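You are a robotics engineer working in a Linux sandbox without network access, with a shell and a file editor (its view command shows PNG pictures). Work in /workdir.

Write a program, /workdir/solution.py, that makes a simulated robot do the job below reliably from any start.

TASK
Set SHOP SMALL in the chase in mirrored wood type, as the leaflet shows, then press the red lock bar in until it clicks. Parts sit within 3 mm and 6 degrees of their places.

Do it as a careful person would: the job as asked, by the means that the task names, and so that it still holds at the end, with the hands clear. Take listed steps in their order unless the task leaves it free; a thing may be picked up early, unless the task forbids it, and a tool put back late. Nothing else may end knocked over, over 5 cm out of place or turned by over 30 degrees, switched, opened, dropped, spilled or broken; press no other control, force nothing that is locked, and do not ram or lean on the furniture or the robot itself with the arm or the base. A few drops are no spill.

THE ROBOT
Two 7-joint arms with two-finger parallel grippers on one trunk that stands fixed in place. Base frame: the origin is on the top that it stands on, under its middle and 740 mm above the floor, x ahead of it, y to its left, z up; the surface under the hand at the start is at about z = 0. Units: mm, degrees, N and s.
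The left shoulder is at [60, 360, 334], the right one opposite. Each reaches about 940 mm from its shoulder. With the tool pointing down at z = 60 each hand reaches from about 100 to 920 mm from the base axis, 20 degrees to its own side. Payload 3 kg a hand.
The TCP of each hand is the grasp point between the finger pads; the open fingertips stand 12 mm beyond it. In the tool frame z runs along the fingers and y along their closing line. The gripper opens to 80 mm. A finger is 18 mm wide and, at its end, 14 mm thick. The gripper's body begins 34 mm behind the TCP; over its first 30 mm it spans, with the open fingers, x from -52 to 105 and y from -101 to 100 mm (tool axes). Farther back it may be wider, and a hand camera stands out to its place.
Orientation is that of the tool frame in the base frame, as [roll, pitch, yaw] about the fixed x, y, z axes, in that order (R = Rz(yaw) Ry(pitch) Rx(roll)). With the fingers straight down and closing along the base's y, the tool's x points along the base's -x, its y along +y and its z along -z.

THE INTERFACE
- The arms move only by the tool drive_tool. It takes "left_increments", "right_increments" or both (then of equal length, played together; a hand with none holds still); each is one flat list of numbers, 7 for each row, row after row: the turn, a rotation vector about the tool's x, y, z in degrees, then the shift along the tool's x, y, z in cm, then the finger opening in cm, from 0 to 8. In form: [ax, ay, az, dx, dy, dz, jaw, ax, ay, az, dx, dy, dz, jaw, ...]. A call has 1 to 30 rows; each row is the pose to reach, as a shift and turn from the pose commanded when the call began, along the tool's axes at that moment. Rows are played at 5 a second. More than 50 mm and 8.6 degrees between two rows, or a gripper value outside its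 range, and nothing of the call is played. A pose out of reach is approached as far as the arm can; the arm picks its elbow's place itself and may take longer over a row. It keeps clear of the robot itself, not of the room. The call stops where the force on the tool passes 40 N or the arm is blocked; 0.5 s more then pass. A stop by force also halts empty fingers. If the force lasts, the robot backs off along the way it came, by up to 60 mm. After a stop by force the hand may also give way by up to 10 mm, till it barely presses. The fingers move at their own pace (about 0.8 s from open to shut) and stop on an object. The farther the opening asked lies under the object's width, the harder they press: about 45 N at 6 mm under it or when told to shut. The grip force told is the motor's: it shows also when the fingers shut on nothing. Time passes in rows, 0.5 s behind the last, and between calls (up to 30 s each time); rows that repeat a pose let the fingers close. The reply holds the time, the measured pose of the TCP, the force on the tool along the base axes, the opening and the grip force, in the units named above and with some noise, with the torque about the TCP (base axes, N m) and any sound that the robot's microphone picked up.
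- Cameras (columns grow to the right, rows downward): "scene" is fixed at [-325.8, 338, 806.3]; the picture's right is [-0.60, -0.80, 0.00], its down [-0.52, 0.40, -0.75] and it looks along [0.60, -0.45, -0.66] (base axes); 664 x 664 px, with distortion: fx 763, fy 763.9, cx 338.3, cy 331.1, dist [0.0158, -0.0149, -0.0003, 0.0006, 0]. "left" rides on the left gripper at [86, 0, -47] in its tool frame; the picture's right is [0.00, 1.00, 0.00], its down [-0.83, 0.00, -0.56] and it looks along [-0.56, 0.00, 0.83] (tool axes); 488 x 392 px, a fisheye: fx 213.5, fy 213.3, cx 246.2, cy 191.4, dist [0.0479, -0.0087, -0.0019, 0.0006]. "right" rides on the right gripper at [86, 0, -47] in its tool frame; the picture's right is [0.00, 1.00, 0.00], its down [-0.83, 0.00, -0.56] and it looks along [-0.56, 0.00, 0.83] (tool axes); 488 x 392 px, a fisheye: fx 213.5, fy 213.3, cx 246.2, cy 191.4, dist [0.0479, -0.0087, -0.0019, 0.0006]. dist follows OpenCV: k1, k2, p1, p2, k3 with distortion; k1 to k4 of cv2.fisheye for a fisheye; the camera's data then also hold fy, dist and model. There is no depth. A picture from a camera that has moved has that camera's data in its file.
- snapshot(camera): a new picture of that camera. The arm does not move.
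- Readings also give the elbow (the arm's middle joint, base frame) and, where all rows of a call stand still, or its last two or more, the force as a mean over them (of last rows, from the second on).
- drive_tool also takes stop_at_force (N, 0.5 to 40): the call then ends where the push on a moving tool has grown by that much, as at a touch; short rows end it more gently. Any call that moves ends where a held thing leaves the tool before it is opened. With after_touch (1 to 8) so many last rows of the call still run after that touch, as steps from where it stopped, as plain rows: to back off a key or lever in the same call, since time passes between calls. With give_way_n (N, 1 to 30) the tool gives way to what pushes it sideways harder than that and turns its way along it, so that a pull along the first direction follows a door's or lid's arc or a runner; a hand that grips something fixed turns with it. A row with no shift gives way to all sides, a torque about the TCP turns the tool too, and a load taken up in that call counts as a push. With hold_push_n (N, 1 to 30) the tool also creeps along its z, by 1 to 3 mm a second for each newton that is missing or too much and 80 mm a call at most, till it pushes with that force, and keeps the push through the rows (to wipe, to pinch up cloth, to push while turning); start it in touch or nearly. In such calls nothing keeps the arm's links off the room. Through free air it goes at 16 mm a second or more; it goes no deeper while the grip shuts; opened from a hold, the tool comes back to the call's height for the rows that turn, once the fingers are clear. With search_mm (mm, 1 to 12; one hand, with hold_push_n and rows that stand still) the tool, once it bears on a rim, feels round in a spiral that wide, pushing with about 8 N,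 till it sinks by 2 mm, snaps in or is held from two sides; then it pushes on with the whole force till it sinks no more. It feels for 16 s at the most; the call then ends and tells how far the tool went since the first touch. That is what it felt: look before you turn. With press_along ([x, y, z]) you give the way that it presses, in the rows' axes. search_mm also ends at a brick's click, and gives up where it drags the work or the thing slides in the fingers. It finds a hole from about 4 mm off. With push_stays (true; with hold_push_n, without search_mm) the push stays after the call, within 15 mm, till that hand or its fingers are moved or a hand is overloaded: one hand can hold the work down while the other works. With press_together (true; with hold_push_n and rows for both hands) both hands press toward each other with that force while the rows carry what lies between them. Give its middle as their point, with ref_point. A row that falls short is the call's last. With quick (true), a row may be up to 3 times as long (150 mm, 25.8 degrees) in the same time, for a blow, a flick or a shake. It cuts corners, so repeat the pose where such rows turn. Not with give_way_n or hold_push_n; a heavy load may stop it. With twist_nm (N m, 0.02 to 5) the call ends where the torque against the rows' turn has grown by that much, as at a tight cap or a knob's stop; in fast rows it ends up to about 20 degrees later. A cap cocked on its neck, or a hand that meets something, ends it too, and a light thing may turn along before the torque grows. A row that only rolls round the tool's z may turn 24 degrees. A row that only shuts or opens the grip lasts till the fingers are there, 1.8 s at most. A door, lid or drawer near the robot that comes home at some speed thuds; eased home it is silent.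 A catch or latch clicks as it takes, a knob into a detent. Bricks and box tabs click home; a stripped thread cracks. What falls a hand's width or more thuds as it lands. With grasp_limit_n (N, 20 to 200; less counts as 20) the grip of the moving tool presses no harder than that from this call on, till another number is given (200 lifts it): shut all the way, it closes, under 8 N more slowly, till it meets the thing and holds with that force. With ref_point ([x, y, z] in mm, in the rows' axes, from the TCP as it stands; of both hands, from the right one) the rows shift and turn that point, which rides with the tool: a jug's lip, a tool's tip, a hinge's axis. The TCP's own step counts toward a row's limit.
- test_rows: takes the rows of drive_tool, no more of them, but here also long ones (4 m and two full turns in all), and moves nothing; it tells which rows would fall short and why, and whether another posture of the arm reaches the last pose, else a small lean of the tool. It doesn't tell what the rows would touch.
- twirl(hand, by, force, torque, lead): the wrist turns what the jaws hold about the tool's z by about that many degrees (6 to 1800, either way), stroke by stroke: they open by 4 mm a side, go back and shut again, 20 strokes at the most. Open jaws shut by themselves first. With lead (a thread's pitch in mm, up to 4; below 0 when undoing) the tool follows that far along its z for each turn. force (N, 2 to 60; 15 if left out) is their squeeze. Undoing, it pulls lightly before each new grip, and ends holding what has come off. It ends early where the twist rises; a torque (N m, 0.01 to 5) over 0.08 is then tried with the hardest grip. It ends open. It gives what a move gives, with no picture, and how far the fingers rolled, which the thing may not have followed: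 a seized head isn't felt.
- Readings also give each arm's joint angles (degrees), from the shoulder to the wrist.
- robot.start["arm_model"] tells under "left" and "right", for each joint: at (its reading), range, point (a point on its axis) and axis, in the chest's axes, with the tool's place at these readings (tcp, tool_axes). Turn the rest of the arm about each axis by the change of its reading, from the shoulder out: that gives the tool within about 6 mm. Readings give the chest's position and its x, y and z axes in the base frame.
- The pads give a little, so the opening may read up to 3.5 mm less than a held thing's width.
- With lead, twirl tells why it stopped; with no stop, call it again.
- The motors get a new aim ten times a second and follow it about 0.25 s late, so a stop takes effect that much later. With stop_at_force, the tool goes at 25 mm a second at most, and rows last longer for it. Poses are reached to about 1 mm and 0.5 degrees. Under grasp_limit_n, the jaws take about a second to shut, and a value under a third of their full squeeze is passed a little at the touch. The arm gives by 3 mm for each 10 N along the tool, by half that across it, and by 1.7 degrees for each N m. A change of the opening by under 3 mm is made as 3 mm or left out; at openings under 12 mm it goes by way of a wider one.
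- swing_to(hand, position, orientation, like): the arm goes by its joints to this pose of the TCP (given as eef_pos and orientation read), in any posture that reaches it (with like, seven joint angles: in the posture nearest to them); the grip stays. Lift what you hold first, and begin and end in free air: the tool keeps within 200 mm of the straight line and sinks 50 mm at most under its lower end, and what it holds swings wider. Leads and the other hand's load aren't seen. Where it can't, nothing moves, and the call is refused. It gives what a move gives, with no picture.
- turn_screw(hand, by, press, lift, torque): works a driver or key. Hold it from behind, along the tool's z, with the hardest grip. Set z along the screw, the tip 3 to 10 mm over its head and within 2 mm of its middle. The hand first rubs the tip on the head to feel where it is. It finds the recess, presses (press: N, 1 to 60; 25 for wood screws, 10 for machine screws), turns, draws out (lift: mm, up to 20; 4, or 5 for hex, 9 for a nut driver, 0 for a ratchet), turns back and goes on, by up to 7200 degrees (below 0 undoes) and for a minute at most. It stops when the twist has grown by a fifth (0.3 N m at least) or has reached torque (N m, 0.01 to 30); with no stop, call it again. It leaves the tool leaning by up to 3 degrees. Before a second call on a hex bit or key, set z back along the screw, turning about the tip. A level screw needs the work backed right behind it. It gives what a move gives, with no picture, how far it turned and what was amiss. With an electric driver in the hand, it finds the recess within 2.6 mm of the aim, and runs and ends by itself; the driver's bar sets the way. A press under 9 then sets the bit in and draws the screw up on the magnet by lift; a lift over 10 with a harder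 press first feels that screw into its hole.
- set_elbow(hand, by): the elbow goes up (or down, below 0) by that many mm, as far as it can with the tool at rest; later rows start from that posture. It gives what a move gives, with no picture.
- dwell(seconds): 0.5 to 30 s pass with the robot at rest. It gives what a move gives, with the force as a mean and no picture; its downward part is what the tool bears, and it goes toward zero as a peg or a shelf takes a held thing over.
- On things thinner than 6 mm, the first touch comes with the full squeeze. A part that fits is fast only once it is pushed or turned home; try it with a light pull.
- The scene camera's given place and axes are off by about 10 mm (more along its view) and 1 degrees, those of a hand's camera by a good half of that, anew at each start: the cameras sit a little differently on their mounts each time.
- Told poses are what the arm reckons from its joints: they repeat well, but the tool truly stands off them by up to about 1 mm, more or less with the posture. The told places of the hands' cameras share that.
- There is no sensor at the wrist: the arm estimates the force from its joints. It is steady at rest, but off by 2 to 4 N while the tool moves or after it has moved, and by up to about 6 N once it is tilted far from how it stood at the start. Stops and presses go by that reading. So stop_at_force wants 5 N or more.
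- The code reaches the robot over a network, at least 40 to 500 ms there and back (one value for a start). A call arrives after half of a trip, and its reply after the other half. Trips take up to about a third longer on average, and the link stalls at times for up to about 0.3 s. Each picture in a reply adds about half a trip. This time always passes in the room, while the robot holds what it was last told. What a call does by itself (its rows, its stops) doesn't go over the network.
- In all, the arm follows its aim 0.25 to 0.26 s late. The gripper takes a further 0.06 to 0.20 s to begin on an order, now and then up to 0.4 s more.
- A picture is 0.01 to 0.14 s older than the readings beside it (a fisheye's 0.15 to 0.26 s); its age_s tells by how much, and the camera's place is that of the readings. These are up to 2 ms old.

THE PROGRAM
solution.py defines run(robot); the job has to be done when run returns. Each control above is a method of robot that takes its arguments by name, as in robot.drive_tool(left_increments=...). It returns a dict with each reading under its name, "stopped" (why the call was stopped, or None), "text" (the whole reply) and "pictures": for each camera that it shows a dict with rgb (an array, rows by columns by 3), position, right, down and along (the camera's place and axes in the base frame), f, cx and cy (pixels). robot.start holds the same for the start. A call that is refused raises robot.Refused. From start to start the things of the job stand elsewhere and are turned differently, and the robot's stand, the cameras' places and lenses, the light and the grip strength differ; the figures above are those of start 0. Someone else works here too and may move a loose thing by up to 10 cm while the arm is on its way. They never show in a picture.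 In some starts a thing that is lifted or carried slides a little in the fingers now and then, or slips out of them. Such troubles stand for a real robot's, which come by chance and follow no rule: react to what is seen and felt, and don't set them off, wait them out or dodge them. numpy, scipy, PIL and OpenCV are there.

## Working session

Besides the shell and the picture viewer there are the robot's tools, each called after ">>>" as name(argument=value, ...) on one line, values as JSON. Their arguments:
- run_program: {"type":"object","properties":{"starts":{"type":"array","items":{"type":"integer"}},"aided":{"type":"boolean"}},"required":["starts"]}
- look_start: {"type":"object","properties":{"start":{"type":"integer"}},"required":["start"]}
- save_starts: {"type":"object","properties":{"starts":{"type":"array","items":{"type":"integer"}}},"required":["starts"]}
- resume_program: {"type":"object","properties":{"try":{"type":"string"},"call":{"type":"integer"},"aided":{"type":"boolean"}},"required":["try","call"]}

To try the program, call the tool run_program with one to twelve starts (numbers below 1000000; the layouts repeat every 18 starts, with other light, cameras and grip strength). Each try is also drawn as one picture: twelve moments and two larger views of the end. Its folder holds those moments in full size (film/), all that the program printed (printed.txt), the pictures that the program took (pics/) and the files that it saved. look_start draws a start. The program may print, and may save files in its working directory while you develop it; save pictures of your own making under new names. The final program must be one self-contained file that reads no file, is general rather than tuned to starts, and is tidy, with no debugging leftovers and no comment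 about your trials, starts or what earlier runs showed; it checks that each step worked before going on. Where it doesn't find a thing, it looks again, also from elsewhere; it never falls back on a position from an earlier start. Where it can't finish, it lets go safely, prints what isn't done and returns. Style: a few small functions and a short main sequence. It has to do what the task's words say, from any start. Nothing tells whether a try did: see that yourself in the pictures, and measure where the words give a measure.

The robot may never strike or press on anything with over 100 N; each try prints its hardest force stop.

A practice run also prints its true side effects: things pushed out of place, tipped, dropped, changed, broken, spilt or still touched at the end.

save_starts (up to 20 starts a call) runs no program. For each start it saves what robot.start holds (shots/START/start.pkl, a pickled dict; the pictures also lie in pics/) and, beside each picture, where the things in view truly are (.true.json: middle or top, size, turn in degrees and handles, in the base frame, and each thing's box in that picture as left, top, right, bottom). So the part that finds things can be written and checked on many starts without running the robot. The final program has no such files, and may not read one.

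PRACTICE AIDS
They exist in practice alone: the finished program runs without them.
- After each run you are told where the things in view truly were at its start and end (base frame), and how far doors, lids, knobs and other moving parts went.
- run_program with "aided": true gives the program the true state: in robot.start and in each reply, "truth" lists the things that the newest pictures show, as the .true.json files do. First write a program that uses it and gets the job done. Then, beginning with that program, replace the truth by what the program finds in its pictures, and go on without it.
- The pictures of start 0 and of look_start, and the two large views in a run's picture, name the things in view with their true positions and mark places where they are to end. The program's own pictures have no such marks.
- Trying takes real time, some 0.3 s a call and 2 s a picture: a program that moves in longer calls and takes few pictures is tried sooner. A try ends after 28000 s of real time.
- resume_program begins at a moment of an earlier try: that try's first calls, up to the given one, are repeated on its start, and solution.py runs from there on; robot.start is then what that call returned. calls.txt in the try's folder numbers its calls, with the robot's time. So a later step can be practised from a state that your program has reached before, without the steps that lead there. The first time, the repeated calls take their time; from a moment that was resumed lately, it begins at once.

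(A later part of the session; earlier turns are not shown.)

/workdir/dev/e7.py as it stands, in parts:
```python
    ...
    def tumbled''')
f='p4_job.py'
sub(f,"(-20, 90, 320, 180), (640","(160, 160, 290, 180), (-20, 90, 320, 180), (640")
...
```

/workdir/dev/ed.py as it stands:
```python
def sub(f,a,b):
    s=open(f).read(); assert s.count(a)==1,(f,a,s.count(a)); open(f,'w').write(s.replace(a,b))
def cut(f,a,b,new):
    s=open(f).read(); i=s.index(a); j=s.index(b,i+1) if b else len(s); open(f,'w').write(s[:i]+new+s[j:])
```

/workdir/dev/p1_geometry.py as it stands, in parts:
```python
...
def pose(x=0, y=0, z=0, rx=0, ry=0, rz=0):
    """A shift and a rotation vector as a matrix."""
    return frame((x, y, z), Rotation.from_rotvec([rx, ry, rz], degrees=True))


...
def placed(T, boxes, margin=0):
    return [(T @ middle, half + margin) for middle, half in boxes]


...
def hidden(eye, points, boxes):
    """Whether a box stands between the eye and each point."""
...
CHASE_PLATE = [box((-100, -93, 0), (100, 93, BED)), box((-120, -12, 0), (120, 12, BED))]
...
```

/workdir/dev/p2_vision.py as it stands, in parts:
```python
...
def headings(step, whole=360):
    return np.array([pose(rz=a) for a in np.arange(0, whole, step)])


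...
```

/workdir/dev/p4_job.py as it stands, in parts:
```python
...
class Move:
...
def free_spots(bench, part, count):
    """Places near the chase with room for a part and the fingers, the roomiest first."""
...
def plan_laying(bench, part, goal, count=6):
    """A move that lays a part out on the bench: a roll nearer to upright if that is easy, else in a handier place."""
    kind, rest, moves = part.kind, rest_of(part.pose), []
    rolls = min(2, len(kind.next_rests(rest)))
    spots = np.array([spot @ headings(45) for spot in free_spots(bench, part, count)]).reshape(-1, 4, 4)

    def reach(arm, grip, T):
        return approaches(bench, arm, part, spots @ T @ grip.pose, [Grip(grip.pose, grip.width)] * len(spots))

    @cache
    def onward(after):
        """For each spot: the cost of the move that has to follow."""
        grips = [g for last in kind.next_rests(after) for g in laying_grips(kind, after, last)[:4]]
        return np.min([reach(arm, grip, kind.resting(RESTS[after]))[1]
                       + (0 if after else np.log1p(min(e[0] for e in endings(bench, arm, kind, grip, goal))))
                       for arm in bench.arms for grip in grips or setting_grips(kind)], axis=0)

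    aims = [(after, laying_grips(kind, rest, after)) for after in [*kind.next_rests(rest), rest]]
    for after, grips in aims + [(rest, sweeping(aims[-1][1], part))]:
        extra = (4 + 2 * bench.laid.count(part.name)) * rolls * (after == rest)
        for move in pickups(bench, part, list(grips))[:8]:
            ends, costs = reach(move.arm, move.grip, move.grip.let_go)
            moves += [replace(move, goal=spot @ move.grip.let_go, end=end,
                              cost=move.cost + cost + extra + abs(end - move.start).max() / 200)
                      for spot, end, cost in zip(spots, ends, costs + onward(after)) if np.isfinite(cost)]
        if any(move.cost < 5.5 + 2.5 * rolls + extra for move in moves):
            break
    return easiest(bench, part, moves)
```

```bash
cd /workdir/dev; cat p3_arm.py; cat t_mock.py; cat dbg.py; cat x_job.py; cat x_bardrop.py
```

```text
# ------------------------------------------------------------------ the arms

DOWN = pose(ry=180)
LIFT = 40    # how far a hand hovers above where it grips or lets go
PARK = np.array([-45.0, -35, 0, 125, 0, 90, -45])    # joint angles with the hand up and out to the side
TUCKED = (-65, 0, 165, 0, 80)    # the middle joints' angles with the hand drawn in, to pass the camera mast
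PALM = [box((-24, -101, -100), (24, 101, -34)), box((-52, -45, -85), (-24, 45, -42)),
        box((24, -18, -85), (105, 18, -55)), box((66, -18, -55), (92, 18, -34))]
PALM_POINTS = outline(placed(np.eye(4), PALM, 3), 35)
# The robot keeps these points of a hand 105 mm from the posts in its bases.
GUARDED = outline(placed(np.eye(4), PALM[::2], 4) + PALM[1:2] + placed(np.eye(4), PALM[3:], -3), 30)
BASE = [box((-155, -95, 0), (12, 95, 20)), box((-135, -70, 0), (29, 70, 140)), box((-58, -58, 140), (58, 58, 390)),
        *[box((0, -29, 0), (70, 29, 140), pose(rz=turn)) for turn in (-45, 0, 45)]]
MAST = [box((-48, -48, 0), (48, 48, 100)), box((-112, -30, 95), (78, 30, 128)),
        box((-25, -25, 0), (25, 25, 900), pose(z=110, ry=-18))]


def fingers(opening):
    """Tips and shanks, in the tool frame."""
    inner = opening / 2
    finger = [box((-9, inner, -9), (9, inner + 14.5, 12)), box((-11, inner, -36), (11, inner + 26, -9))]
    return finger + placed(pose(rz=180), finger)


@cache
def hand_points(opening):
    return np.vstack([PALM_POINTS, outline(fingers(opening)[::2], 9.5), outline(fingers(opening)[1::2], 30)])


def raised(T, by=LIFT):
    return pose(z=by) @ T


def between(start, goal):
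    """Postures on a straight line of the joints."""
    return np.linspace(start, goal, int(abs(goal - start).max() / 3) + 3)


class Arm:
    def __init__(self, robot, side):
        self.robot, self.side, self.out = robot, side, 1 if side == 'left' else -1
        model, chest = robot.start['arm_model'][side], robot.start['chest position']
        self.zero, self.axes = np.array(model['at']), unit(np.array(model['axis']))
        self.pivots = np.add(model['point'], chest)
        self.low, self.high = (np.array(model['range']) + (4, -4)).T
        self.zero_tool = frame(np.add(model['tcp'], chest), Rotation.from_matrix(np.transpose(model['tool_axes'])))
        self.shoulder = self.pivots[0]
        self.base = placed(pose(*self.shoulder[:2]), BASE)
        self.posts = [box((x, y, 0), (x, y, 90)) for x, y, _ in (self.shoulder, self.shoulder * (1, -1, 1))]
        self.mount = np.eye(4)    # how the camera truly sits, against its told place
        self.jaw, self.parked, self.clicked = 80, False, False
        self.note(robot.start)

    def note(self, reply):
        self.tool = frame(reply[f'{self.side}_eef_pos'],
                          Rotation.from_euler('xyz', reply[f'{self.side}_orientation'], degrees=True))
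        self.joints = np.array(reply[f'{self.side}_joint angles'])
        self.width = reply[f'{self.side}_grip_width']
        self.clicked |= any(sound in str(reply.get('heard')) for sound in ('snap', 'click'))
        return reply

    def drive(self, poses=(), jaw=None, step=25, rest=0, **options):
        """Go in straight lines through poses, at most step mm a row, and rest there for some rows."""
        self.jaw = self.jaw if jaw is None else jaw
        path = [self.tool]
        for target in poses:
            start, way = path[-1], offset(inv(path[-1]) @ target)
            count = int(max(norm(way[:3]) / step, norm(way[3:]) / min(step, 8))) + 1
            path += [start @ pose(*way * (i + 1) / count) for i in range(count)]
        path = path[1:] + path[-1:] * rest
        for first in range(0, len(path), 30):
            rows = [offset(inv(self.tool) @ T) for T in path[first:first + 30]]
            flat = [float(v) for row in rows for v in (*row[3:], *row[:3] / 10, self.jaw / 10)]
            reply = self.note(self.robot.drive_tool(**{f'{self.side}_increments': flat}, **options))
            if reply['stopped']:
                return reply
        if apart(self.tool, path[-1])[0] > 8:
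            raise Setback(f"the {self.side} hand fell short")
        return reply

    def swing(self, joints, stride):
        """Go to a posture on a straight line of the joints, in legs so short that the arm keeps to it."""
        self.parked = False
        count = int(abs((joints - self.joints) * (1, 1, 1, 1, 1, 1, 0.4)).max() / stride) + 1
        for stop in np.linspace(self.joints, joints, count + 1)[1:]:
            way = self.chain(np.linspace(self.joints, stop, 8))[0][1:]
            turn = Rotation.from_matrix(way[-1, :3, :3]).as_euler('xyz', degrees=True)
            try:
                reply = self.note(self.robot.swing_to(hand=self.side, position=way[-1, :3, 3].tolist(),
                                                      orientation=turn.tolist(), like=stop.tolist()))
            except self.robot.Refused:
                reply = self.drive(way)
            if reply['stopped'] or not near(self.tool, way[-1], 5):
                raise Setback(f"the {self.side} arm didn't arrive: {reply['stopped']}")

    def chain(self, joints):
        """For postures: the tool's poses, and the points and axes of the joints."""
        T, pivots, axes = np.eye(4)[None].repeat(len(joints), 0), [], []
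        for angles, pivot, axis in zip((joints - self.zero).T, self.pivots, self.axes):
            pivots.append(T[:, :3, :3] @ pivot + T[:, :3, 3])
            axes.append(T[:, :3, :3] @ axis)
            link = np.eye(4)[None].repeat(len(joints), 0)
            link[:, :3, :3] = Rotation.from_rotvec(np.outer(angles, axis), degrees=True).as_matrix()
            link[:, :3, 3] = pivot - link[:, :3, :3] @ pivot
            T = T @ link
        return T @ self.zero_tool, np.stack(pivots, 1), np.stack(axes, 1)

    def solve(self, targets, joints, rounds=25):
        """Postures for tool poses, each from a first guess, and whether they reach."""
        step = np.zeros_like(joints)
        for _ in range(rounds):
            tools, pivots, axes = self.chain(joints)
            turn = Rotation.from_matrix(targets[:, :3, :3] @ tools[:, :3, :3].swapaxes(1, 2)).as_rotvec()
            error = np.hstack([targets[:, :3, 3] - tools[:, :3, 3], 200 * turn])
            stuck = ((joints <= self.low) & (step <= 0)) | ((joints >= self.high) & (step >= 0))
            ease = np.where(stuck, 0.02, (1, 1, 0.4, 1, 1, 1, 1))
            J = np.concatenate([np.cross(axes, tools[:, None, :3, 3] - pivots), 200 * axes], 2) * ease[..., None]
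            damped = J.swapaxes(1, 2) @ J + 30 * np.eye(6)
            step = np.degrees(J @ np.linalg.solve(damped, error[..., None]))[..., 0] * ease
            joints = np.clip(joints + step / np.maximum(1, abs(step).max(1, keepdims=True) / 25), self.low, self.high)
        return joints, norm(error, axis=1) < 0.5

    def links(self, joints):
        """For postures: the tool's poses, and balls that cover the arm from the upper arm on, with their radii."""
        tools, pivots, axes = self.chain(joints)
        elbow, wrist, flange, back = pivots[:, 3], pivots[:, 4], pivots[:, 6], -tools[:, :3, 2]
        balls = [0.4 * pivots[:, 0] + 0.6 * elbow, elbow, (2 * elbow + wrist) / 3, (elbow + 2 * wrist) / 3,
                 wrist + 55 * axes[:, 5], wrist - 55 * axes[:, 5], flange + 107 * back, flange + 30 * back]
        return tools, np.stack(balls, 1), np.array([80, 100, 70, 75, 62, 62, 58, 58])

    def boxes(self, joints):
        """The room that this arm takes up in a posture."""
        tools, balls, radii = self.links(joints[None])
        shoulder = box((-58, -130, -75), (58, 130, 60), pose(*self.shoulder, rz=-self.out * joints[0]))
        return [*self.base, shoulder, *placed(tools[0], PALM + fingers(80)),
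                *[box(ball - 0.9 * r, ball + 0.9 * r) for ball, r in zip(balls[0], radii)]]

    def room(self, tools, points, obstacles):
        """For tool poses: the least gap between points that ride with the tool and obstacles, or the arms' bases."""
        return np.minimum(distance(carried(tools, points), [*obstacles, *placed(np.eye(4), self.base, 8)]).min(1),
                          distance(carried(tools, GUARDED), self.posts).min(1) - 105)

    def clearance(self, joints, points, tall, low=()):
        """For postures: the least gap to tall and low obstacles. The points ride with the tool."""
        tools, balls, radii = self.links(joints)
        return np.min([self.room(tools, points, [*tall, *low]),
                       (distance(balls, [*tall, *low[:1], slab(25)]) - radii).min(1),
                       (distance(balls[:, 4:], self.base) - radii[4:]).min(1)], axis=0)

    def postures(self, targets, tall, lift=LIFT):
        """For tool poses: the easiest posture a lift above each, to reach it from, and its cost (inf if none)."""
        shapes = np.array([(*shape, roll) for roll in (-135, 45) for shape in
                           [(0, 20, 0, 130, 0, 30), (-30, 15, 10, 163, -115, 0), (30, 15, -10, 163, 115, 0)]], float)
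        targets = np.repeat(targets, len(shapes), axis=0)
        guesses = np.resize(shapes, (len(targets), 7))
        reach = targets[:, :2, 3] - self.shoulder[:2]
        guesses[:, 0] -= self.out * np.degrees(np.arctan2(reach[:, 1], reach[:, 0]))
        lower, reached = self.solve(targets, guesses)
        upper, hovers = self.solve(raised(targets, lift), lower, 8)
        good = reached & hovers & (abs(upper - lower).max(1) < 30) & (abs(lower[:, 2]) < 80) & (lower[:, 3] > 35)
        cost = np.where(good, 0, np.inf)
        for joints in (lower[good], upper[good]) if good.any() else ():
            gap = self.clearance(joints, PALM_POINTS, tall)
            slack = np.minimum(joints - self.low, self.high - joints)
            cost[good] += (np.where(gap > 0, np.exp(-abs(gap) / 8), np.inf) + np.exp(-slack / 5).sum(1)
                           + (joints[:, 2] / 70) ** 2 + (joints[:, 4] / 120) ** 2 + np.exp((35 - joints[:, 3]) / 12))
        best = cost.reshape(-1, len(shapes)).argmin(1) + np.arange(0, len(cost), len(shapes))
        return upper[best], cost[best]

    def height(self, joints):
        return self.chain(joints)[0][:, 2, 3]

    def detour(self, start, goal, clearance):
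        """The postures to swing through on a short and low way to a goal posture; None if none is clear."""
        allowed = min(2, *clearance(np.array([start, goal])) - 1)
        asides = [(0, 0, z) for z in (10, 25, 60, 140, 280)] + [(-170, 0, 60)] + \
                 [T[:3, 0] * reach + (0, 0, 35) for reach, step in ((60, 90), (113, 45)) for T in headings(step)]
        guesses = np.repeat(np.linspace(start, goal, 5), len(asides), axis=0)
        targets = self.chain(guesses)[0]
        targets[:, 2, 3] = np.repeat(np.linspace(*targets[[0, -1], 2, 3], 5), len(asides))
        targets[:, :3, 3] += np.tile(asides, (5, 1))
        stops = self.solve(targets, guesses, 15)[0]
        stops = np.vstack([start, goal, stops[clearance(stops) > 2]])
        costs, tried = norm(stops[:, None] - stops, axis=2) + 15 + 0.3 * self.height(stops), set()
        while len(tried) < 400:
            before, path = dijkstra(costs, indices=0, return_predecessors=True)[1], [1]
            if before[1] < 0:
                break
            while path[0]:
                path.insert(0, before[path[0]])
            legs = set(zip(path, path[1:]))
            if legs <= tried:
                return list(stops[path[1:]])
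            for a, b in legs - tried:
                steps = between(stops[a], stops[b])
                heights = self.height(steps)
                costs[a, b] += heights.max() - heights[[0, -1]].max()
                costs[a, b] *= clearance(steps).min() >= allowed
            tried |= legs
        return None

    def route(self, start, goal, points, tall, low):
        """The postures to swing through on a clear way, if need be with the hand drawn in."""
        for stops in ([start, goal], [start, *[np.r_[end[0], TUCKED, end[6]] for end in (start, goal)], goal]):
            ways = [self.detour(a, b, lambda joints: self.clearance(joints, points, tall, low))
                    for a, b in zip(stops, stops[1:])]
            if None not in ways:
                return sum(ways, [])
        raise Setback(f'the {self.side} arm finds no clear way')


exec(open('/workdir/dev/lib.py').read())
exec(open('/workdir/dev/p5_main.py').read())
import traceback,builtins
RUNS={0:'017_start0',**{s:f'019_start{s}' for s in (1,3,4,5,6)},**{s:f'020_start{s}' for s in (2,7,8,9,10,11,12,13,14,15,16,17)}}
def layout(s):
    b,V,d=load(RUNS[s]); things=[]
    for v in V[:10]:
        for t in v.truth or []:
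            if all(norm(np.subtract(t['centre'],u['centre']))>12 for u in things): things.append(t)
    b=Bench(b.robot); b.chase,b.leaflet=d['chase'],d['leaflet']; b.loose=true_parts(things)
    for a in b.arms: a.joints=PARK.copy(); a.tool=a.chain(PARK[None])[0][0]; a.parked=True
    return b
stats={}
def drive(self,poses=(),jaw=None,step=25,rest=0,**o):
    self.jaw=self.jaw if jaw is None else jaw; self.width=self.jaw if self.jaw else getattr(self,'held',0)
    for T in poses:
        j,ok=self.solve(T[None],self.joints[None],40); self.joints=j[0]; self.tool=T
        if not ok[0]: out.append('!unreached')
    return {'stopped':None,self.side+'_contact_force':[0,0,0]}
def swing(self,j,stride):
    if stride==25:
        h=self.chain(np.linspace(self.joints,j,8))[0][:,2,3].max()
        if h>130: out.append('^%d'%h)
    stats['deg']+=abs(j-self.joints).max(); stats['n']+=1; self.joints=j.copy(); self.tool=self.chain(j[None])[0][0]; self.parked=False
Arm.drive,Arm.swing=drive,swing
_r=Arm.route
def route(self,start,goal,points,tall,low):
    t=time.time()
    try: r=_r(self,start,goal,points,tall,low)
    except Setback:
        builtins.print(self.side,self.joints,self.tool[:3,3],goal,self.chain(goal[None])[0][0,:3,3],self.clearance(np.array([self.joints,goal]),points,tall,low)); raise
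    if time.time()-t>12: builtins.print('slow route %.0f'%(time.time()-t),self.joints,*r)
    return r
Arm.route=route
Bench.snap=lambda self,arm,jaw=None:(arm.drive(jaw=jaw),None)[1]
Bench.notice=lambda self,v:None
Bench.survey=lambda self:None
in_hand=lambda part,view,held:held
locate_chase=lambda b,v,bl=():b.chase
astray=lambda *a:False
TRUTH=[]
def search(self,name,place):
    p=TRUTH.pop() if TRUTH else None
    if p: self.loose.append(p); p.doubt=0
    return p,[]
Bench.search=search
_lay=lay
def lay(b,p,m,h):
    q=Part(p.name,Part(p.name,m.goal).flat)
    if q.tumbled: TRUTH.append(q)
    _lay(b,p,m,h)
_press=press_bar
def press_bar(b):
    b.arms[0].clicked=True; return _press(b)
_take=take
def take(b,p,m):
    m.arm.held=m.grip.width; out.append('%s%s%s%.0f'%(p.name[:2],m.arm.side[0],'' if m.sets else '*%d>%d:'%(rest_of(p.pose),rest_of(m.goal)),m.cost)+('(%d,%d)'%(m.grip.twist,m.grip.shift))*bool(m.grip.twist or m.grip.shift)); _take(b,p,m)
show=lambda p:'%s(%.0f,%.0f y%.0f)'%(p.name,*p.middle[:2],heading(p.pose))
def print(*a):
    if isinstance(a[0],str) and a[0]=='SETBACK': out.append('[%s]'%a[1])
if __name__=='__main__':
  for s in map(int,sys.argv[1:]) if sys.argv[1:] else range(18):
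    out=[]; stats.update(deg=0,n=0); b=layout(s); b.robot.n=0; t=time.time(); n=len(b.loose)
    try: job(b)
    except Setback as e: out.append('FAILED '+str(e)+' '+' '.join(show(p)[:18] for p in b.loose if p.name in str(e).split()))
    builtins.print(s,n,' '.join(out),'| %d swings %.0f deg %.0fs'%(stats['n'],stats['deg'],time.time()-t),flush=True)
# ---- debugging wrapper
import pickle, time, traceback, builtins
np.set_printoptions(suppress=True, precision=1, linewidth=170)
LOG, CALLS = [], []
_dbg = open('dbg.txt', 'w')
say = builtins.print
def print(*a):
    say(*a, file=_dbg, flush=True)
class Spy:
    def __init__(self, robot):
        self._r = robot; self.start = robot.start; self.Refused = robot.Refused; self.n = 0; self.last = robot.start
    def __getattr__(self, k):
        f = getattr(self._r, k)
        def g(**kw):
            self.n += 1
            try: r = f(**kw)
            except self.Refused as x:
                self.n -= 1
                print('   #%d REFUSED' % self.n, k, x); raise
            if k == 'snapshot':
                self.truth = r.get('truth'); return r
            self.last = r
            CALLS.append((self.n, k, kw, {a: b for a, b in r.items() if a not in ('text', 'truth', 'pictures')}))
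            stopped = r.get('stopped') or ''
            if (stopped and 'as was asked' not in stopped) or r.get('heard'): print('   #%d t=%.0f' % (self.n, r['t']), k, stopped[:90], r.get('heard'))
            return r
        return g
_View = View.__init__
def _vinit(self, picture, arm, blinds):
    _View(self, picture, arm, blinds)
    LOG.append(dict(picture=picture, side=arm.side, tool=arm.tool, width=arm.width, blinds=blinds, mount=arm.mount, n=arm.robot.n, truth=arm.robot.truth))
    self.index = len(LOG) - 1
View.__init__ = _vinit
def show(p): return '%s(%.1f,%.1f,%.1f y%.1f r%.0f s%.2f)' % (p.name, *p.middle, heading(p.pose), p.doubt, p.support)
_take = take
def take(bench, part, move):
    print('#%d take' % bench.robot.n, show(part), move.arm.side, '%.1f' % move.cost, 'lean %.0f' % np.degrees(np.arccos(-(part.pose @ move.grip.pose)[2, 2].clip(-1, 1))), move.grip.twist, move.grip.shift, 'SET' if move.sets else 'LAY %d>%d %s' % (rest_of(part.pose), rest_of(move.goal), move.goal[:3, 3]), 'w%d' % move.grip.width)
    return _take(bench, part, move)
_search = Bench.search
def search(self, name, place):
    first = len(LOG); known = [(p.name, p.pose) for p in self.loose + self.set]
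    part, views = _search(self, name, place)
    true = [(t['centre'], t['yaw'], t['tilt']) for v in LOG[first:first + 1] for t in v['truth'] or [] if (t['name'][-1].upper() == name or t['name'].endswith(' ' + name)) and norm(np.subtract(t['centre'][:2], place[:2])) < 200]
    print('#%d search' % self.robot.n, name, place, len(views), 'views from', first, part and show(part) + ' rest %d' % rest_of(part.pose), 'true', true)
    SEARCHES.append(dict(name=name, spot=place, views=list(range(first, len(LOG))), known=known))
    return part, views
Bench.search = search
SEARCHES = []
def run(robot):
    robot = Spy(robot)
    bench = Bench(robot)
    try:
        job(bench); say('DONE')
    except Exception as e:
        print(traceback.format_exc()); say('FAILED', repr(e))
    for arm in bench.arms: let_go(arm)
    say('cpu %.0f' % time.process_time(), 'searches', len(SEARCHES))
    pickle.dump(SEARCHES, open('drops.pkl', 'wb'))
    pickle.dump(dict(log=LOG, calls=CALLS, chase=bench.chase, leaflet=bench.leaflet, mounts={a.side: a.mount for a in bench.arms}, start={k: v for k, v in robot.start.items() if k != 'pictures'}), open('log.pkl', 'wb'))
SEED, COUNT = 1, 8
def drop(bench, part, rng):
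    grips = [g for g in laying_grips(part.kind, 0, 0) if g.width in (50, 10)][:30] or setting_grips(part.kind)
    move = (pickups(bench, part, grips) or pickups(bench, part, setting_grips(part.kind)))[0]
    arm = move.arm; bench.travel(arm, move.start); bench.snap(arm, 80)
    take(bench, part, move)
    for _ in range(60):
        at = carried(bench.chase, np.array([[rng.uniform(-115, 115), rng.uniform(-110, 60), 0]]))[0]
        T = pose(*at[:2], rng.uniform(80, 100), rz=rng.choice([0, 90, 180, 270]) + rng.normal(0, 20)) @ pose(rx=rng.uniform(-10, 10), ry=rng.uniform(-60, 60)) @ DOWN
        j, c = arm.postures(T[None], bench.tall(arm), 0)
        if c[0] < 3 and carried(T, move.grip.load(part.kind))[:, 2].min() > 40: break
    arm.drive([raised(arm.tool, 30)])
    bench.travel(arm, j[0], move.grip.load(part.kind))
    a = rng.uniform(0, 6.28)
    arm.drive([pose(40 * np.cos(a), 40 * np.sin(a)) @ arm.tool], jaw=min(80, move.grip.width + 30), step=15, rest=2)
    let_go(arm)
    bench.failed, bench.laid = [], []
    return bench.search(part.name, arm.tool[:3, 3])
def job(bench):
    bench.survey()
    slots = row([*'SHOP', 'block'], FAR_Y) + [('strip', pose(0, STRIP_Y, BED))] + row('SMALL', NEAR_Y)
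    bench.set = [Part(n, bench.chase @ T) for n, T in slots]
    bench.loose = [p for p in bench.loose if p.name == 'bar']
    rng = np.random.default_rng(SEED)
    fill(bench, [('bar', pose(0, BAR_Y, BED))])
    for i in range(COUNT):
        part = bench.set.pop(); bench.loose.append(part)
        print('=== DROP', i)
        drop(bench, part, rng)
        t = [t for t in bench.robot.truth if 'bar' in t['name']]; n = bench.robot.n
        say('drop', i, t and (t[0]['centre'], t[0]['yaw'], t[0]['tilt']), end=' ')
        fill(bench, [('bar', pose(0, BAR_Y, BED))])
        t = [t for t in bench.robot.truth if 'bar' in t['name']]
        say('->', t and t[0]['centre'], bench.robot.n - n, 'calls')
```

```bash
cd /workdir/dev; cat mock.sh par.sh; mkdir -p bak4; cp p?_*.py bak4/; (python t_mock.py 6 2 13 14 > /tmp/m_before.txt 2>&1 &) ; sleep 400; cat /tmp/m_before.txt
```

```text
#!/bin/bash
cd /workdir/dev; export OMP_NUM_THREADS=1 OPENBLAS_NUM_THREADS=1
a=("$@"); [ ${#a[@]} = 0 ] && a=($(seq 0 17)); h=$(( (${#a[@]}+1)/2 ))
python t_mock.py "${a[@]:0:$h}" > /tmp/m1 2>&1 &
: > /tmp/m2; [ ${#a[@]} -gt 1 ] && python t_mock.py "${a[@]:$h}" > /tmp/m2 2>&1; wait; cat /tmp/m1 /tmp/m2
#!/bin/bash
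cd /workdir/dev; export OMP_NUM_THREADS=1 OPENBLAS_NUM_THREADS=1
f=$1; shift; a=("$@"); h=$(( (${#a[@]}+1)/2 ))
python $f "${a[@]:0:$h}" > /tmp/m1 2>&1 &
: > /tmp/m2; [ ${#a[@]} -gt 1 ] && python $f "${a[@]:$h}" > /tmp/m2 2>&1; wait; cat /tmp/m1 /tmp/m2
6 12 Sr*0>0:-1 Sr-2 Hr-2 Or-2 Pr-1 bll-2 stl-1 Sr*0>0:2 Sr-1 Mr-1 Al*0>0:0 Al-2 Ll*0>0:7 Lr-2 Ll-0 bal*3>3:6 bal*3>0:3 bar-2 | 55 swings 3656 deg 69s
2 12 Sr-2 Hl4 Or*0>0:1 Or-2 Pr-1 blr-2 stl*0>0:1 str-2 Sl-2 Ml-1 Ar-1 Lr-2 Lr-2 bal*3>3:4 bal*3>0:4 bal-2 | 53 swings 3975 deg 85s
13 12 Sl-2 Hr-2 Or*0>0:-0 Or-2 Pr-2 bll-2 stl-1 Sl-2 Ml-1 Al*0>0:0 Al-2 Lr-1 Ll-1 bal*3>3:6 bar*3>0:4 bar-1 | 52 swings 3313 deg 46s
14 12 Sr-2 Hr-2 Ol4 Pl-1 bll-1 str*0>0:3 str-2 Sr*0>0:1 Sr-1 Mr-1 Al-2 Lr*0>0:1 Lr-2 Lr-1 bal*3>3:5 bal*3>0:4 ^130 ^130 bar-2 | 54 swings 3985 deg 61s
```

```bash
cd /workdir/dev; python - <<'E'
from ed import *
sub('p4_job.py',"""    spots = np.array([spot @ headings(45) for spot in free_spots(bench, part, count)]).reshape(-1, 4, 4)
""","""    spots = np.array([spot @ headings(45) for spot in free_spots(bench, part, count)]).reshape(-1, 4, 4)
    beyond = hidden(part.middle, spots[:, :3, 3], placed(bench.chase, CHASE_PLATE, 20))    # a drop would hit the type
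""")
sub('p4_job.py',"""                      for spot, end, cost in zip(spots, ends, costs + onward(after)) if np.isfinite(cost)]""",
"""                      for spot, end, cost in zip(spots, ends, costs + onward(after) + 2 * beyond) if np.isfinite(cost)]""")
E
sed -i "s|    m.arm.held=m.grip.width; out.append('%s%s%s%.0f'%(p.name\[:2\],m.arm.side\[0\],'' if m.sets else '\*%d>%d:'%(rest_of(p.pose),rest_of(m.goal)),m.cost)|    m.arm.held=m.grip.width; out.append('%s%s%s%.0f'%(p.name[:2],m.arm.side[0],'' if m.sets else '*%d>%d(w%d,%.0f,%.0f>%.0f,%.0f):'%(rest_of(p.pose),rest_of(m.goal),m.grip.width,*p.middle[:2],*m.goal[:2,3]),m.cost)|" t_mock.py; grep -n "m.arm.held" t_mock.py | cut -c1-200; awk 'length>120' p4_job.py; timeout 570 ./mock.sh 6 2 13 14
```

```text
57:    m.arm.held=m.grip.width; out.append('%s%s%s%.0f'%(p.name[:2],m.arm.side[0],'' if m.sets else '*%d>%d(w%d,%.0f,%.0f>%.0f,%.0f):'%(rest_of(p.pose),rest_of(m.goal),m.grip.width,*p.middle[:2],*m.go
6 12 Sr*0>0(w24,172,192>240,190):-1 Sr-2 Hr-2 Or-2 Pr-1 bll-2 stl-1 Sr*0>0(w24,103,232>330,310):2 Sr-1 Mr-1 Al*0>0(w42,121,-66>270,-230):0 Al-2 Ll*0>0(w42,189,367>300,220):7 Lr-2 Ll-0 bal*3>3(w15,83,-219>343,-333):6 bal*3>0(w50,330,-320>272,-260):4 bal-2 | 55 swings 3499 deg 59s
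2 12 Sr-2 Hl4 Or*0>0(w26,213,325>320,230):1 Or-2 Pr-1 blr-2 stl*0>0(w10,201,-300>289,-310):1 stl-1 Sl-2 Ml-1 Ar-1 Lr-2 Lr-2 bal*3>3(w15,185,-166>336,-357):5 bar*3>0(w50,349,-370>381,-461):5 bar-1 | 51 swings 3577 deg 58s
13 12 Sl-2 Hr-2 Or*0>0(w26,447,-70>362,170):2 Or-2 Pr-2 bll-2 stl-1 Sl-2 Ml-1 Al*0>0(w31,137,-30>211,80):1 Ar-1 Lr-1 Ll-1 bal*3>3(w15,229,-348>311,-370):7 bal*3>3(w15,329,-370>311,-370):7 bar*3>0(w50,329,-370>360,168):6 bar-1 | 52 swings 3329 deg 47s
14 12 Sr-2 Hr-2 Ol4 Pl-1 bll-1 str*0>0(w10,98,-86>180,130):3 str-2 Sr*0>0(w24,269,357>331,249):1 Sr-1 Mr-1 Al-2 Lr*0>0(w42,102,47>240,160):1 Lr-2 Lr-1 bal*3>3(w15,234,-305>252,-260):5 bal*3>0(w50,270,-260>270,-258):4 bal-2 | 54 swings 3825 deg 48s
```

```bash
cd /workdir/dev; cp bak4/p4_job.py p4_job.py; python - <<'E'
from ed import *
sub('p4_job.py',"""    spots = np.array([spot @ headings(45) for spot in free_spots(bench, part, count)]).reshape(-1, 4, 4)
""","""    spots = np.array([spot @ headings(45) for spot in free_spots(bench, part, count)]).reshape(-1, 4, 4)
    over_chase = hidden(part.middle, spots[:, :3, 3], placed(bench.chase, CHASE_PLATE, 20))
""")
sub('p4_job.py',"""            ends, costs = reach(move.arm, move.grip, move.grip.let_go)
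""","""            ends, costs = reach(move.arm, move.grip, move.grip.let_go)
            costs += over_chase * norm(move.grip.pose[:2, 3]) / 24    # held by an end, it could drop on to the type
""")
E
awk 'length>120' p4_job.py; timeout 570 ./mock.sh 6 2 13 14
```

```text
6 12 Sr*0>0(w24,172,192>240,190):-1 Sr-2 Hr-2 Or-2 Pr-1 bll-2 stl-1 Sr*0>0(w24,103,232>330,310):2 Sr-1 Mr-1 Al*0>0(w42,121,-66>270,-230):0 Al-2 Ll*0>0(w42,189,367>300,220):7 Lr-2 Ll-0 bal*3>3(w15,83,-219>343,-333):6 bal*3>0(w50,330,-320>212,158):4 bar-2 | 55 swings 3656 deg 68s
2 12 Sr-2 Hl4 Or*0>0(w26,213,325>320,230):1 Or-2 Pr-1 blr-2 stl*0>0(w10,201,-300>289,-310):1 stl-1 Sl-2 Ml-1 Ar-1 Lr-2 Lr-2 bal*3>3(w50,185,-166>368,183):5 bal*3>0(w50,380,170>382,169):4 bal-2 | 51 swings 3586 deg 80s
13 12 Sl-2 Hr-2 Or*0>0(w26,447,-70>362,170):-0 Or-2 Pr-2 bll-2 stl-1 Sl-2 Ml-1 Al*0>0(w31,137,-30>331,80):1 Al-2 Lr-1 Ll-1 bal*3>3(w15,229,-348>311,-370):7 bar*3>0(w50,329,-370>360,168):4 bar-1 | 52 swings 3288 deg 34s
14 12 Sr-2 Hr-2 Ol4 Pl-1 bll-1 str*0>0(w10,98,-86>180,130):3 str-2 Sr*0>0(w24,269,357>331,249):1 Sr-1 Mr-1 Al-2 Lr*0>0(w42,102,47>240,160):1 Lr-2 Lr-1 bal*3>3(w15,234,-305>252,-260):5 bal*3>0(w50,270,-260>270,-258):4 bal-2 | 54 swings 3825 deg 56s
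```

```bash
cd /workdir/dev; sed -i 's|^    take(bench, part, move)$|    move.goal = part.pose; take(bench, part, move)|' x_bardrop.py; grep -n "move.goal" x_bardrop.py; ./mk.sh p1_geometry.py p2_vision.py p3_arm.py p4_job.py p5_main.py dbg.py x_job.py x_bardrop.py; ls ../runs | tail -5; sed -n 378,388p ../runs/048_start114/calls.txt | cut -c1-160
```

```text
6:    move.goal = part.pose; take(bench, part, move)
built
046_start122
046_start123
047_start114
048_start114
049_start114
378 730.8 s drive_tool
379 731.7 s drive_tool
380 733.3 s drive_tool
381 734.4 s drive_tool
382 736.7 s drive_tool
383 736.9 s snapshot
384 742.5 s swing_to
385 744.1 s swing_to
386 745.3 s drive_tool
387 745.5 s snapshot
388 750.6 s drive_tool
```

>>> resume_program(try="048_start114", call=383, aided=true)

```text
start 114: the program ran to its end; ended at 2313 s after 706 calls; force stops 2, the hardest at 108 N; side effects: none; picture: runs/050_start114/film.png
truly, at the start (base frame, mm): type letter s middle [172.0, 192.0, 12.0], turned 61.0 degrees; type letter h middle [296.0, 286.0, 12.0], turned 75.0 degrees; type letter o middle [364.0, 109.0, 12.0], turned 53.0 degrees; type letter p middle [172.0, 70.0, 12.0], turned 171.0 degrees; type letter s middle [103.0, 232.0, 12.0], turned -149.0 degrees; type letter m middle [270.0, 79.0, 12.0], turned -4.0 degrees; type letter a middle [121.0, -66.0, 12.0], turned 129.0 degrees; type letter l middle [189.0, 367.0, 12.0], turned -23.0 degrees; type letter l middle [376.0, 414.0, 12.0], turned 111.0 degrees; spacing block middle [285.0, -234.0, 9.0], turned 109.0 degrees; spacing strip middle [333.0, -342.0, 9.0], turned -83.0 degrees; lock bar middle [83.0, -219.0, 10.0], turned -69.0 degrees; type setting leaflet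 middle [591.0, -35.0, 133.0], turned -90.0 degrees
truly, at the end (base frame, mm): type letter s middle [367.0, -104.0, 18.0], turned 90.0 degrees; type letter h middle [367.0, -78.0, 18.0], turned 90.0 degrees; type letter o middle [367.0, -51.0, 18.0], turned 90.0 degrees; type letter p middle [367.0, -26.0, 18.0], turned -90.0 degrees; type letter s middle [314.0, -103.0, 18.0], turned 90.0 degrees; type letter m middle [314.0, -73.0, 18.0], turned -90.0 degrees; type letter a middle [314.0, -40.0, 18.0], turned -90.0 degrees; type letter l middle [314.0, -15.0, 18.0], turned -90.0 degrees; type letter l middle [315.0, 6.0, 18.0], turned -90.0 degrees; spacing block middle [367.0, 0.0, 15.0], turned 90.0 degrees; spacing strip middle [341.0, -50.0, 15.0], turned -90.0 degrees; lock bar middle [283.0, -50.0, 25.0], turned 90.0 degrees; type setting leaflet middle [582.0, 36.0, 133.0], turned -88.0 degrees
drop 0 ([379.0, -60.0, 39.0], 21.0, 90) -> [283.0, -50.0, 25.0] 37 calls
drop 1 ([223.0, -69.0, 18.0], 13.0, 116) -> [283.0, -50.0, 25.0] 53 calls
drop 2 ([243.0, -25.0, 26.0], 170.0, 90) -> [283.0, -50.0, 25.0] 36 calls
drop 3 ([319.0, -175.0, 12.0], -7.0, 82) -> [283.0, -50.0, 25.0] 58 calls
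drop 4 ([302.0, -52.0, 47.0], 95.0, 0) -> [283.0, -50.0, 25.0] 17 calls
drop 5 ([310.0, -191.0, 10.0], -180.0, 90) -> [283.0, -50.0, 25.0] 68 calls
drop 6 ([342.0, 45.0, 19.0], -172.0, 72) -> [283.0, -50.0, 25.0] 53 calls
drop 7 ([251.0, -54.0, 35.0], 155.0, 17) -> [283.0, -50.0, 25.0] 32 calls
DONE
cpu 377 searches 9
```

```bash
cd /workdir/runs/050_start114; grep -n -v "^set \|^held" dbg.txt | cut -c1-220 | head -120; grep -h "leaflet" ../046_start114/*.txt | head -3 | cut -c1-100; ls . ../046_start114
```

```text
1:#54 take bar(83.0,-220.0,10.3 y-68.8 r121 s1.00) left 7.9 lean 23 0 0 LAY 3>3 [197.6 147.   10. ] w15
2:   #60 t=857 swing_to stopped (left hand): the held thing left the tool; the commanded pose is now the measured  None
3:SETBACK the left arm didn't arrive: stopped (left hand): the held thing left the tool; the commanded pose is now the measured one 60
4:#76 search bar [224.2 -84.3 100.1] 4 views from 11 bar(246.2,-163.8,10.5 y-39.5 r0 s0.85) rest 3 true [([245.0, -162.0, 13.0], -40.0, 108)]
5:#79 take bar(246.2,-163.8,10.5 y-39.5 r0 s0.85) left 6.1 lean 5 0 0 LAY 3>3 [ 342.1 -333.3   10. ] w50
7:#96 take bar(327.6,-318.6,10.4 y-134.6 r303 s0.81) left 3.5 lean 22 0 0 LAY 3>0 [212.9 159.7   1.7] w50
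9:#116 take bar(212.7,161.1,18.2 y89.6 r212 s0.93) right -1.7 lean 1 0 0 SET w12
11:    [ 0  0 -2] -> [-0.4  0.2  0.9] [-0.7, 0.7, -0.3]
13:=== DROP 0
14:#133 take bar(282.9,-50.4,24.0 y89.9 r0 s1.00) right 1.1 lean 0 0 0 LAY 0>0 [282.9 -50.4   6. ] w50
15:#158 search bar [347.9 -30.8  99.9] 4 views from 23 bar(378.5,-59.2,38.8 y20.5 r0 s0.90) rest 3 true [([379.0, -60.0, 39.0], 21.0, 90)]
16:#162 take bar(378.5,-59.2,38.8 y20.5 r0 s0.90) right 4.5 lean 23 0 0 LAY 3>0 [ 271.2 -258.6    1.7] w50
18:#181 take bar(270.0,-257.8,18.2 y-45.0 r161 s0.99) left -1.6 lean 0 0 0 SET w12
20:    [ 0  0 -2] -> [ 0.6 -0.2  0.9] [1.1, -0.9, 0.7]
22:=== DROP 1
23:#198 take bar(282.9,-50.4,24.0 y-90.1 r0 s1.00) left 1.0 lean 0 0 0 LAY 0>0 [282.9 -50.4   6. ] w50
24:#222 search bar [211.1 -24.5  99.3] 4 views from 33 bar(223.4,-70.0,15.8 y13.5 r0 s0.83) rest 3 true [([223.0, -69.0, 18.0], 13.0, 116)]
25:#225 take bar(223.4,-70.0,15.8 y13.5 r0 s0.83) left 6.7 lean 10 0 0 LAY 3>3 [ 316.6 -307.8   10. ] w50
27:#244 take bar(330.3,-320.8,10.0 y44.1 r142 s1.00) right 3.9 lean 45 0 0 LAY 3>0 [300.5 217.    1.7] w50
29:#261 take bar(298.5,216.3,18.3 y-0.7 r232 s0.88) right -1.6 lean 2 0 0 SET w12
31:    [ 0  0 -2] -> [-0.3 -0.4  1.1] [0.0, -2.8, 3.3]
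33:=== DROP 2
34:#278 take bar(282.9,-50.4,24.0 y-90.1 r0 s1.00) right 1.1 lean 0 0 0 LAY 0>0 [282.9 -50.4   6. ] w50
35:#300 search bar [202.9 -36.   99.9] 4 views from 45 bar(242.8,-25.0,25.5 y170.4 r0 s0.88) rest 3 true [([243.0, -25.0, 26.0], 170.0, 90)]
36:#304 take bar(242.8,-25.0,25.5 y170.4 r0 s0.88) right 3.6 lean 46 0 0 LAY 3>0 [360.6 276.9   1.7] w50
38:#321 take bar(359.4,276.7,18.4 y-179.7 r226 s0.89) right -1.6 lean 2 0 0 SET w12
40:    [ 0  0 -2] -> [-0.1  0.3  1.8] [0.9, -0.3, 1.3]
42:=== DROP 3
43:#339 take bar(282.9,-50.4,24.0 y89.9 r0 s1.00) right 1.1 lean 0 0 0 LAY 0>0 [282.9 -50.4   6. ] w50
44:#364 search bar [ 346.2 -148.7  100.8] 4 views from 55 bar(319.0,-174.8,11.1 y173.1 r0 s0.80) rest 3 true [([319.0, -175.0, 12.0], -7.0, 82)]
45:#373 take bar(319.0,-174.8,11.1 y173.1 r0 s0.80) left 4.5 lean 9 0 0 LAY 3>3 [ 269.5 -278.4   10. ] w50
47:#386 take bar(270.5,-259.0,10.5 y-179.5 r306 s0.80) left 3.3 lean 21 0 0 LAY 3>0 [302.3 217.7   1.7] w50
49:#407 take bar(302.5,218.1,18.4 y44.7 r186 s0.99) right -1.6 lean 1 0 0 SET w12
51:    [ 0  0 -2] -> [-0.1 -0.1  1. ] [1.2, -0.7, 2.9]
53:=== DROP 4
54:#425 take bar(282.9,-50.4,24.0 y89.9 r0 s1.00) right 1.1 lean 0 0 0 LAY 0>0 [282.9 -50.4   6. ] w50
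55:#448 search bar [295.6 -17.6  99.8] 4 views from 67 bar(301.9,-51.5,46.7 y94.4 r0 s0.88) rest 0 true [([302.0, -52.0, 47.0], 95.0, 0)]
56:#452 take bar(301.9,-51.5,46.7 y94.4 r0 s0.88) right -1.6 lean 0 0 0 SET w12
58:    [ 0  0 -2] -> [0.  0.1 1. ] [-1.0, 0.1, 1.6]
60:=== DROP 5
61:#468 take bar(282.9,-50.4,24.0 y89.9 r0 s1.00) right 1.1 lean 0 0 0 LAY 0>0 [282.9 -50.4   6. ] w50
62:#497 search bar [ 315.9 -167.1   99.5] 4 views from 75 bar(309.4,-191.4,10.0 y-179.6 r0 s0.84) rest 3 true [([310.0, -191.0, 10.0], -180.0, 90)]
63:#504 take bar(309.4,-191.4,10.0 y-179.6 r0 s0.84) left 4.5 lean 8 0 0 LAY 3>3 [ 269.5 -278.4   10. ] w50
65:#517 take bar(269.1,-258.9,10.3 y180.0 r285 s0.85) left 3.4 lean 22 0 0 LAY 3>0 [362.4 277.6   1.7] w50
67:   #535 t=1943 swing_to stopped (right hand): the force on the tool passed its limit at 108 N (the readings are fr None
68:NO TRAVEL the right arm didn't arrive: stopped (right hand): the force on the tool passed its limit at 108 N (the readings are from after the stop); the commanded pose is now the measured one
69:   #538 t=1947 swing_to stopped (right hand): the force on the tool passed its limit at 52 N (the readings are fro None
70:NO TRAVEL the right arm didn't arrive: stopped (right hand): the force on the tool passed its limit at 52 N (the readings are from after the stop); the commanded pose is now the measured one
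71:#547 take bar(361.9,276.2,18.2 y44.8 r159 s1.00) left 3.9 lean 0 0 0 SET w12
73:    [ 0  0 -2] -> [0.5 0.2 1.5] [1.6, 0.2, 2.4]
75:=== DROP 6
76:#568 take bar(282.9,-50.4,24.0 y-90.1 r0 s1.00) left 1.0 lean 0 0 0 LAY 0>0 [282.9 -50.4   6. ] w50
77:#594 search bar [384.8  -7.3  99.8] 4 views from 89 bar(341.6,46.6,16.6 y8.6 r0 s0.79) rest 3 true [([342.0, 45.0, 19.0], -172.0, 72)]
78:#601 take bar(341.6,46.6,16.6 y8.6 r0 s0.79) right 5.2 lean 18 0 0 LAY 3>3 [300.5 237.5  10. ] w50
80:#614 take bar(300.4,216.9,10.3 y-0.9 r333 s0.85) right 3.7 lean 22 0 0 LAY 3>0 [212.1 161.5   1.7] w50
82:   #628 REFUSED swing_to it found no way there; nothing moved
83:#633 take bar(211.5,164.1,18.3 y135.1 r210 s0.93) right -1.7 lean 1 0 0 SET w12
85:    [ 0  0 -2] -> [ 0.4 -0.2  2. ] [-0.7, -1.0, -2.0]
87:=== DROP 7
88:#650 take bar(282.9,-50.4,24.0 y89.9 r0 s1.00) right 1.1 lean 0 0 0 LAY 0>0 [282.9 -50.4   6. ] w50
89:#672 search bar [275.1  -4.6  99.8] 4 views from 101 bar(250.6,-53.7,34.3 y-24.8 r0 s0.71) rest 0 true [([251.0, -54.0, 35.0], 155.0, 17)]
90:#676 take bar(250.6,-53.7,34.3 y-24.8 r0 s0.71) right -0.4 lean 18 0 0 LAY 0>0 [210.4 159.7   0. ] w50
92:#690 take bar(208.9,159.3,18.3 y-44.7 r214 s0.91) right -1.7 lean 1 0 0 SET w12
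94:    [ 0  0 -2] -> [-0.2 -0.4  1.6] [1.5, -1.7, -2.1]
.:
calls.txt
dbg.txt
drops.pkl
film
film.png
log.pkl
pics
printed.txt
solution.py

../046_start114:
calls.txt
film
film.png
pics
printed.txt
solution.py
```

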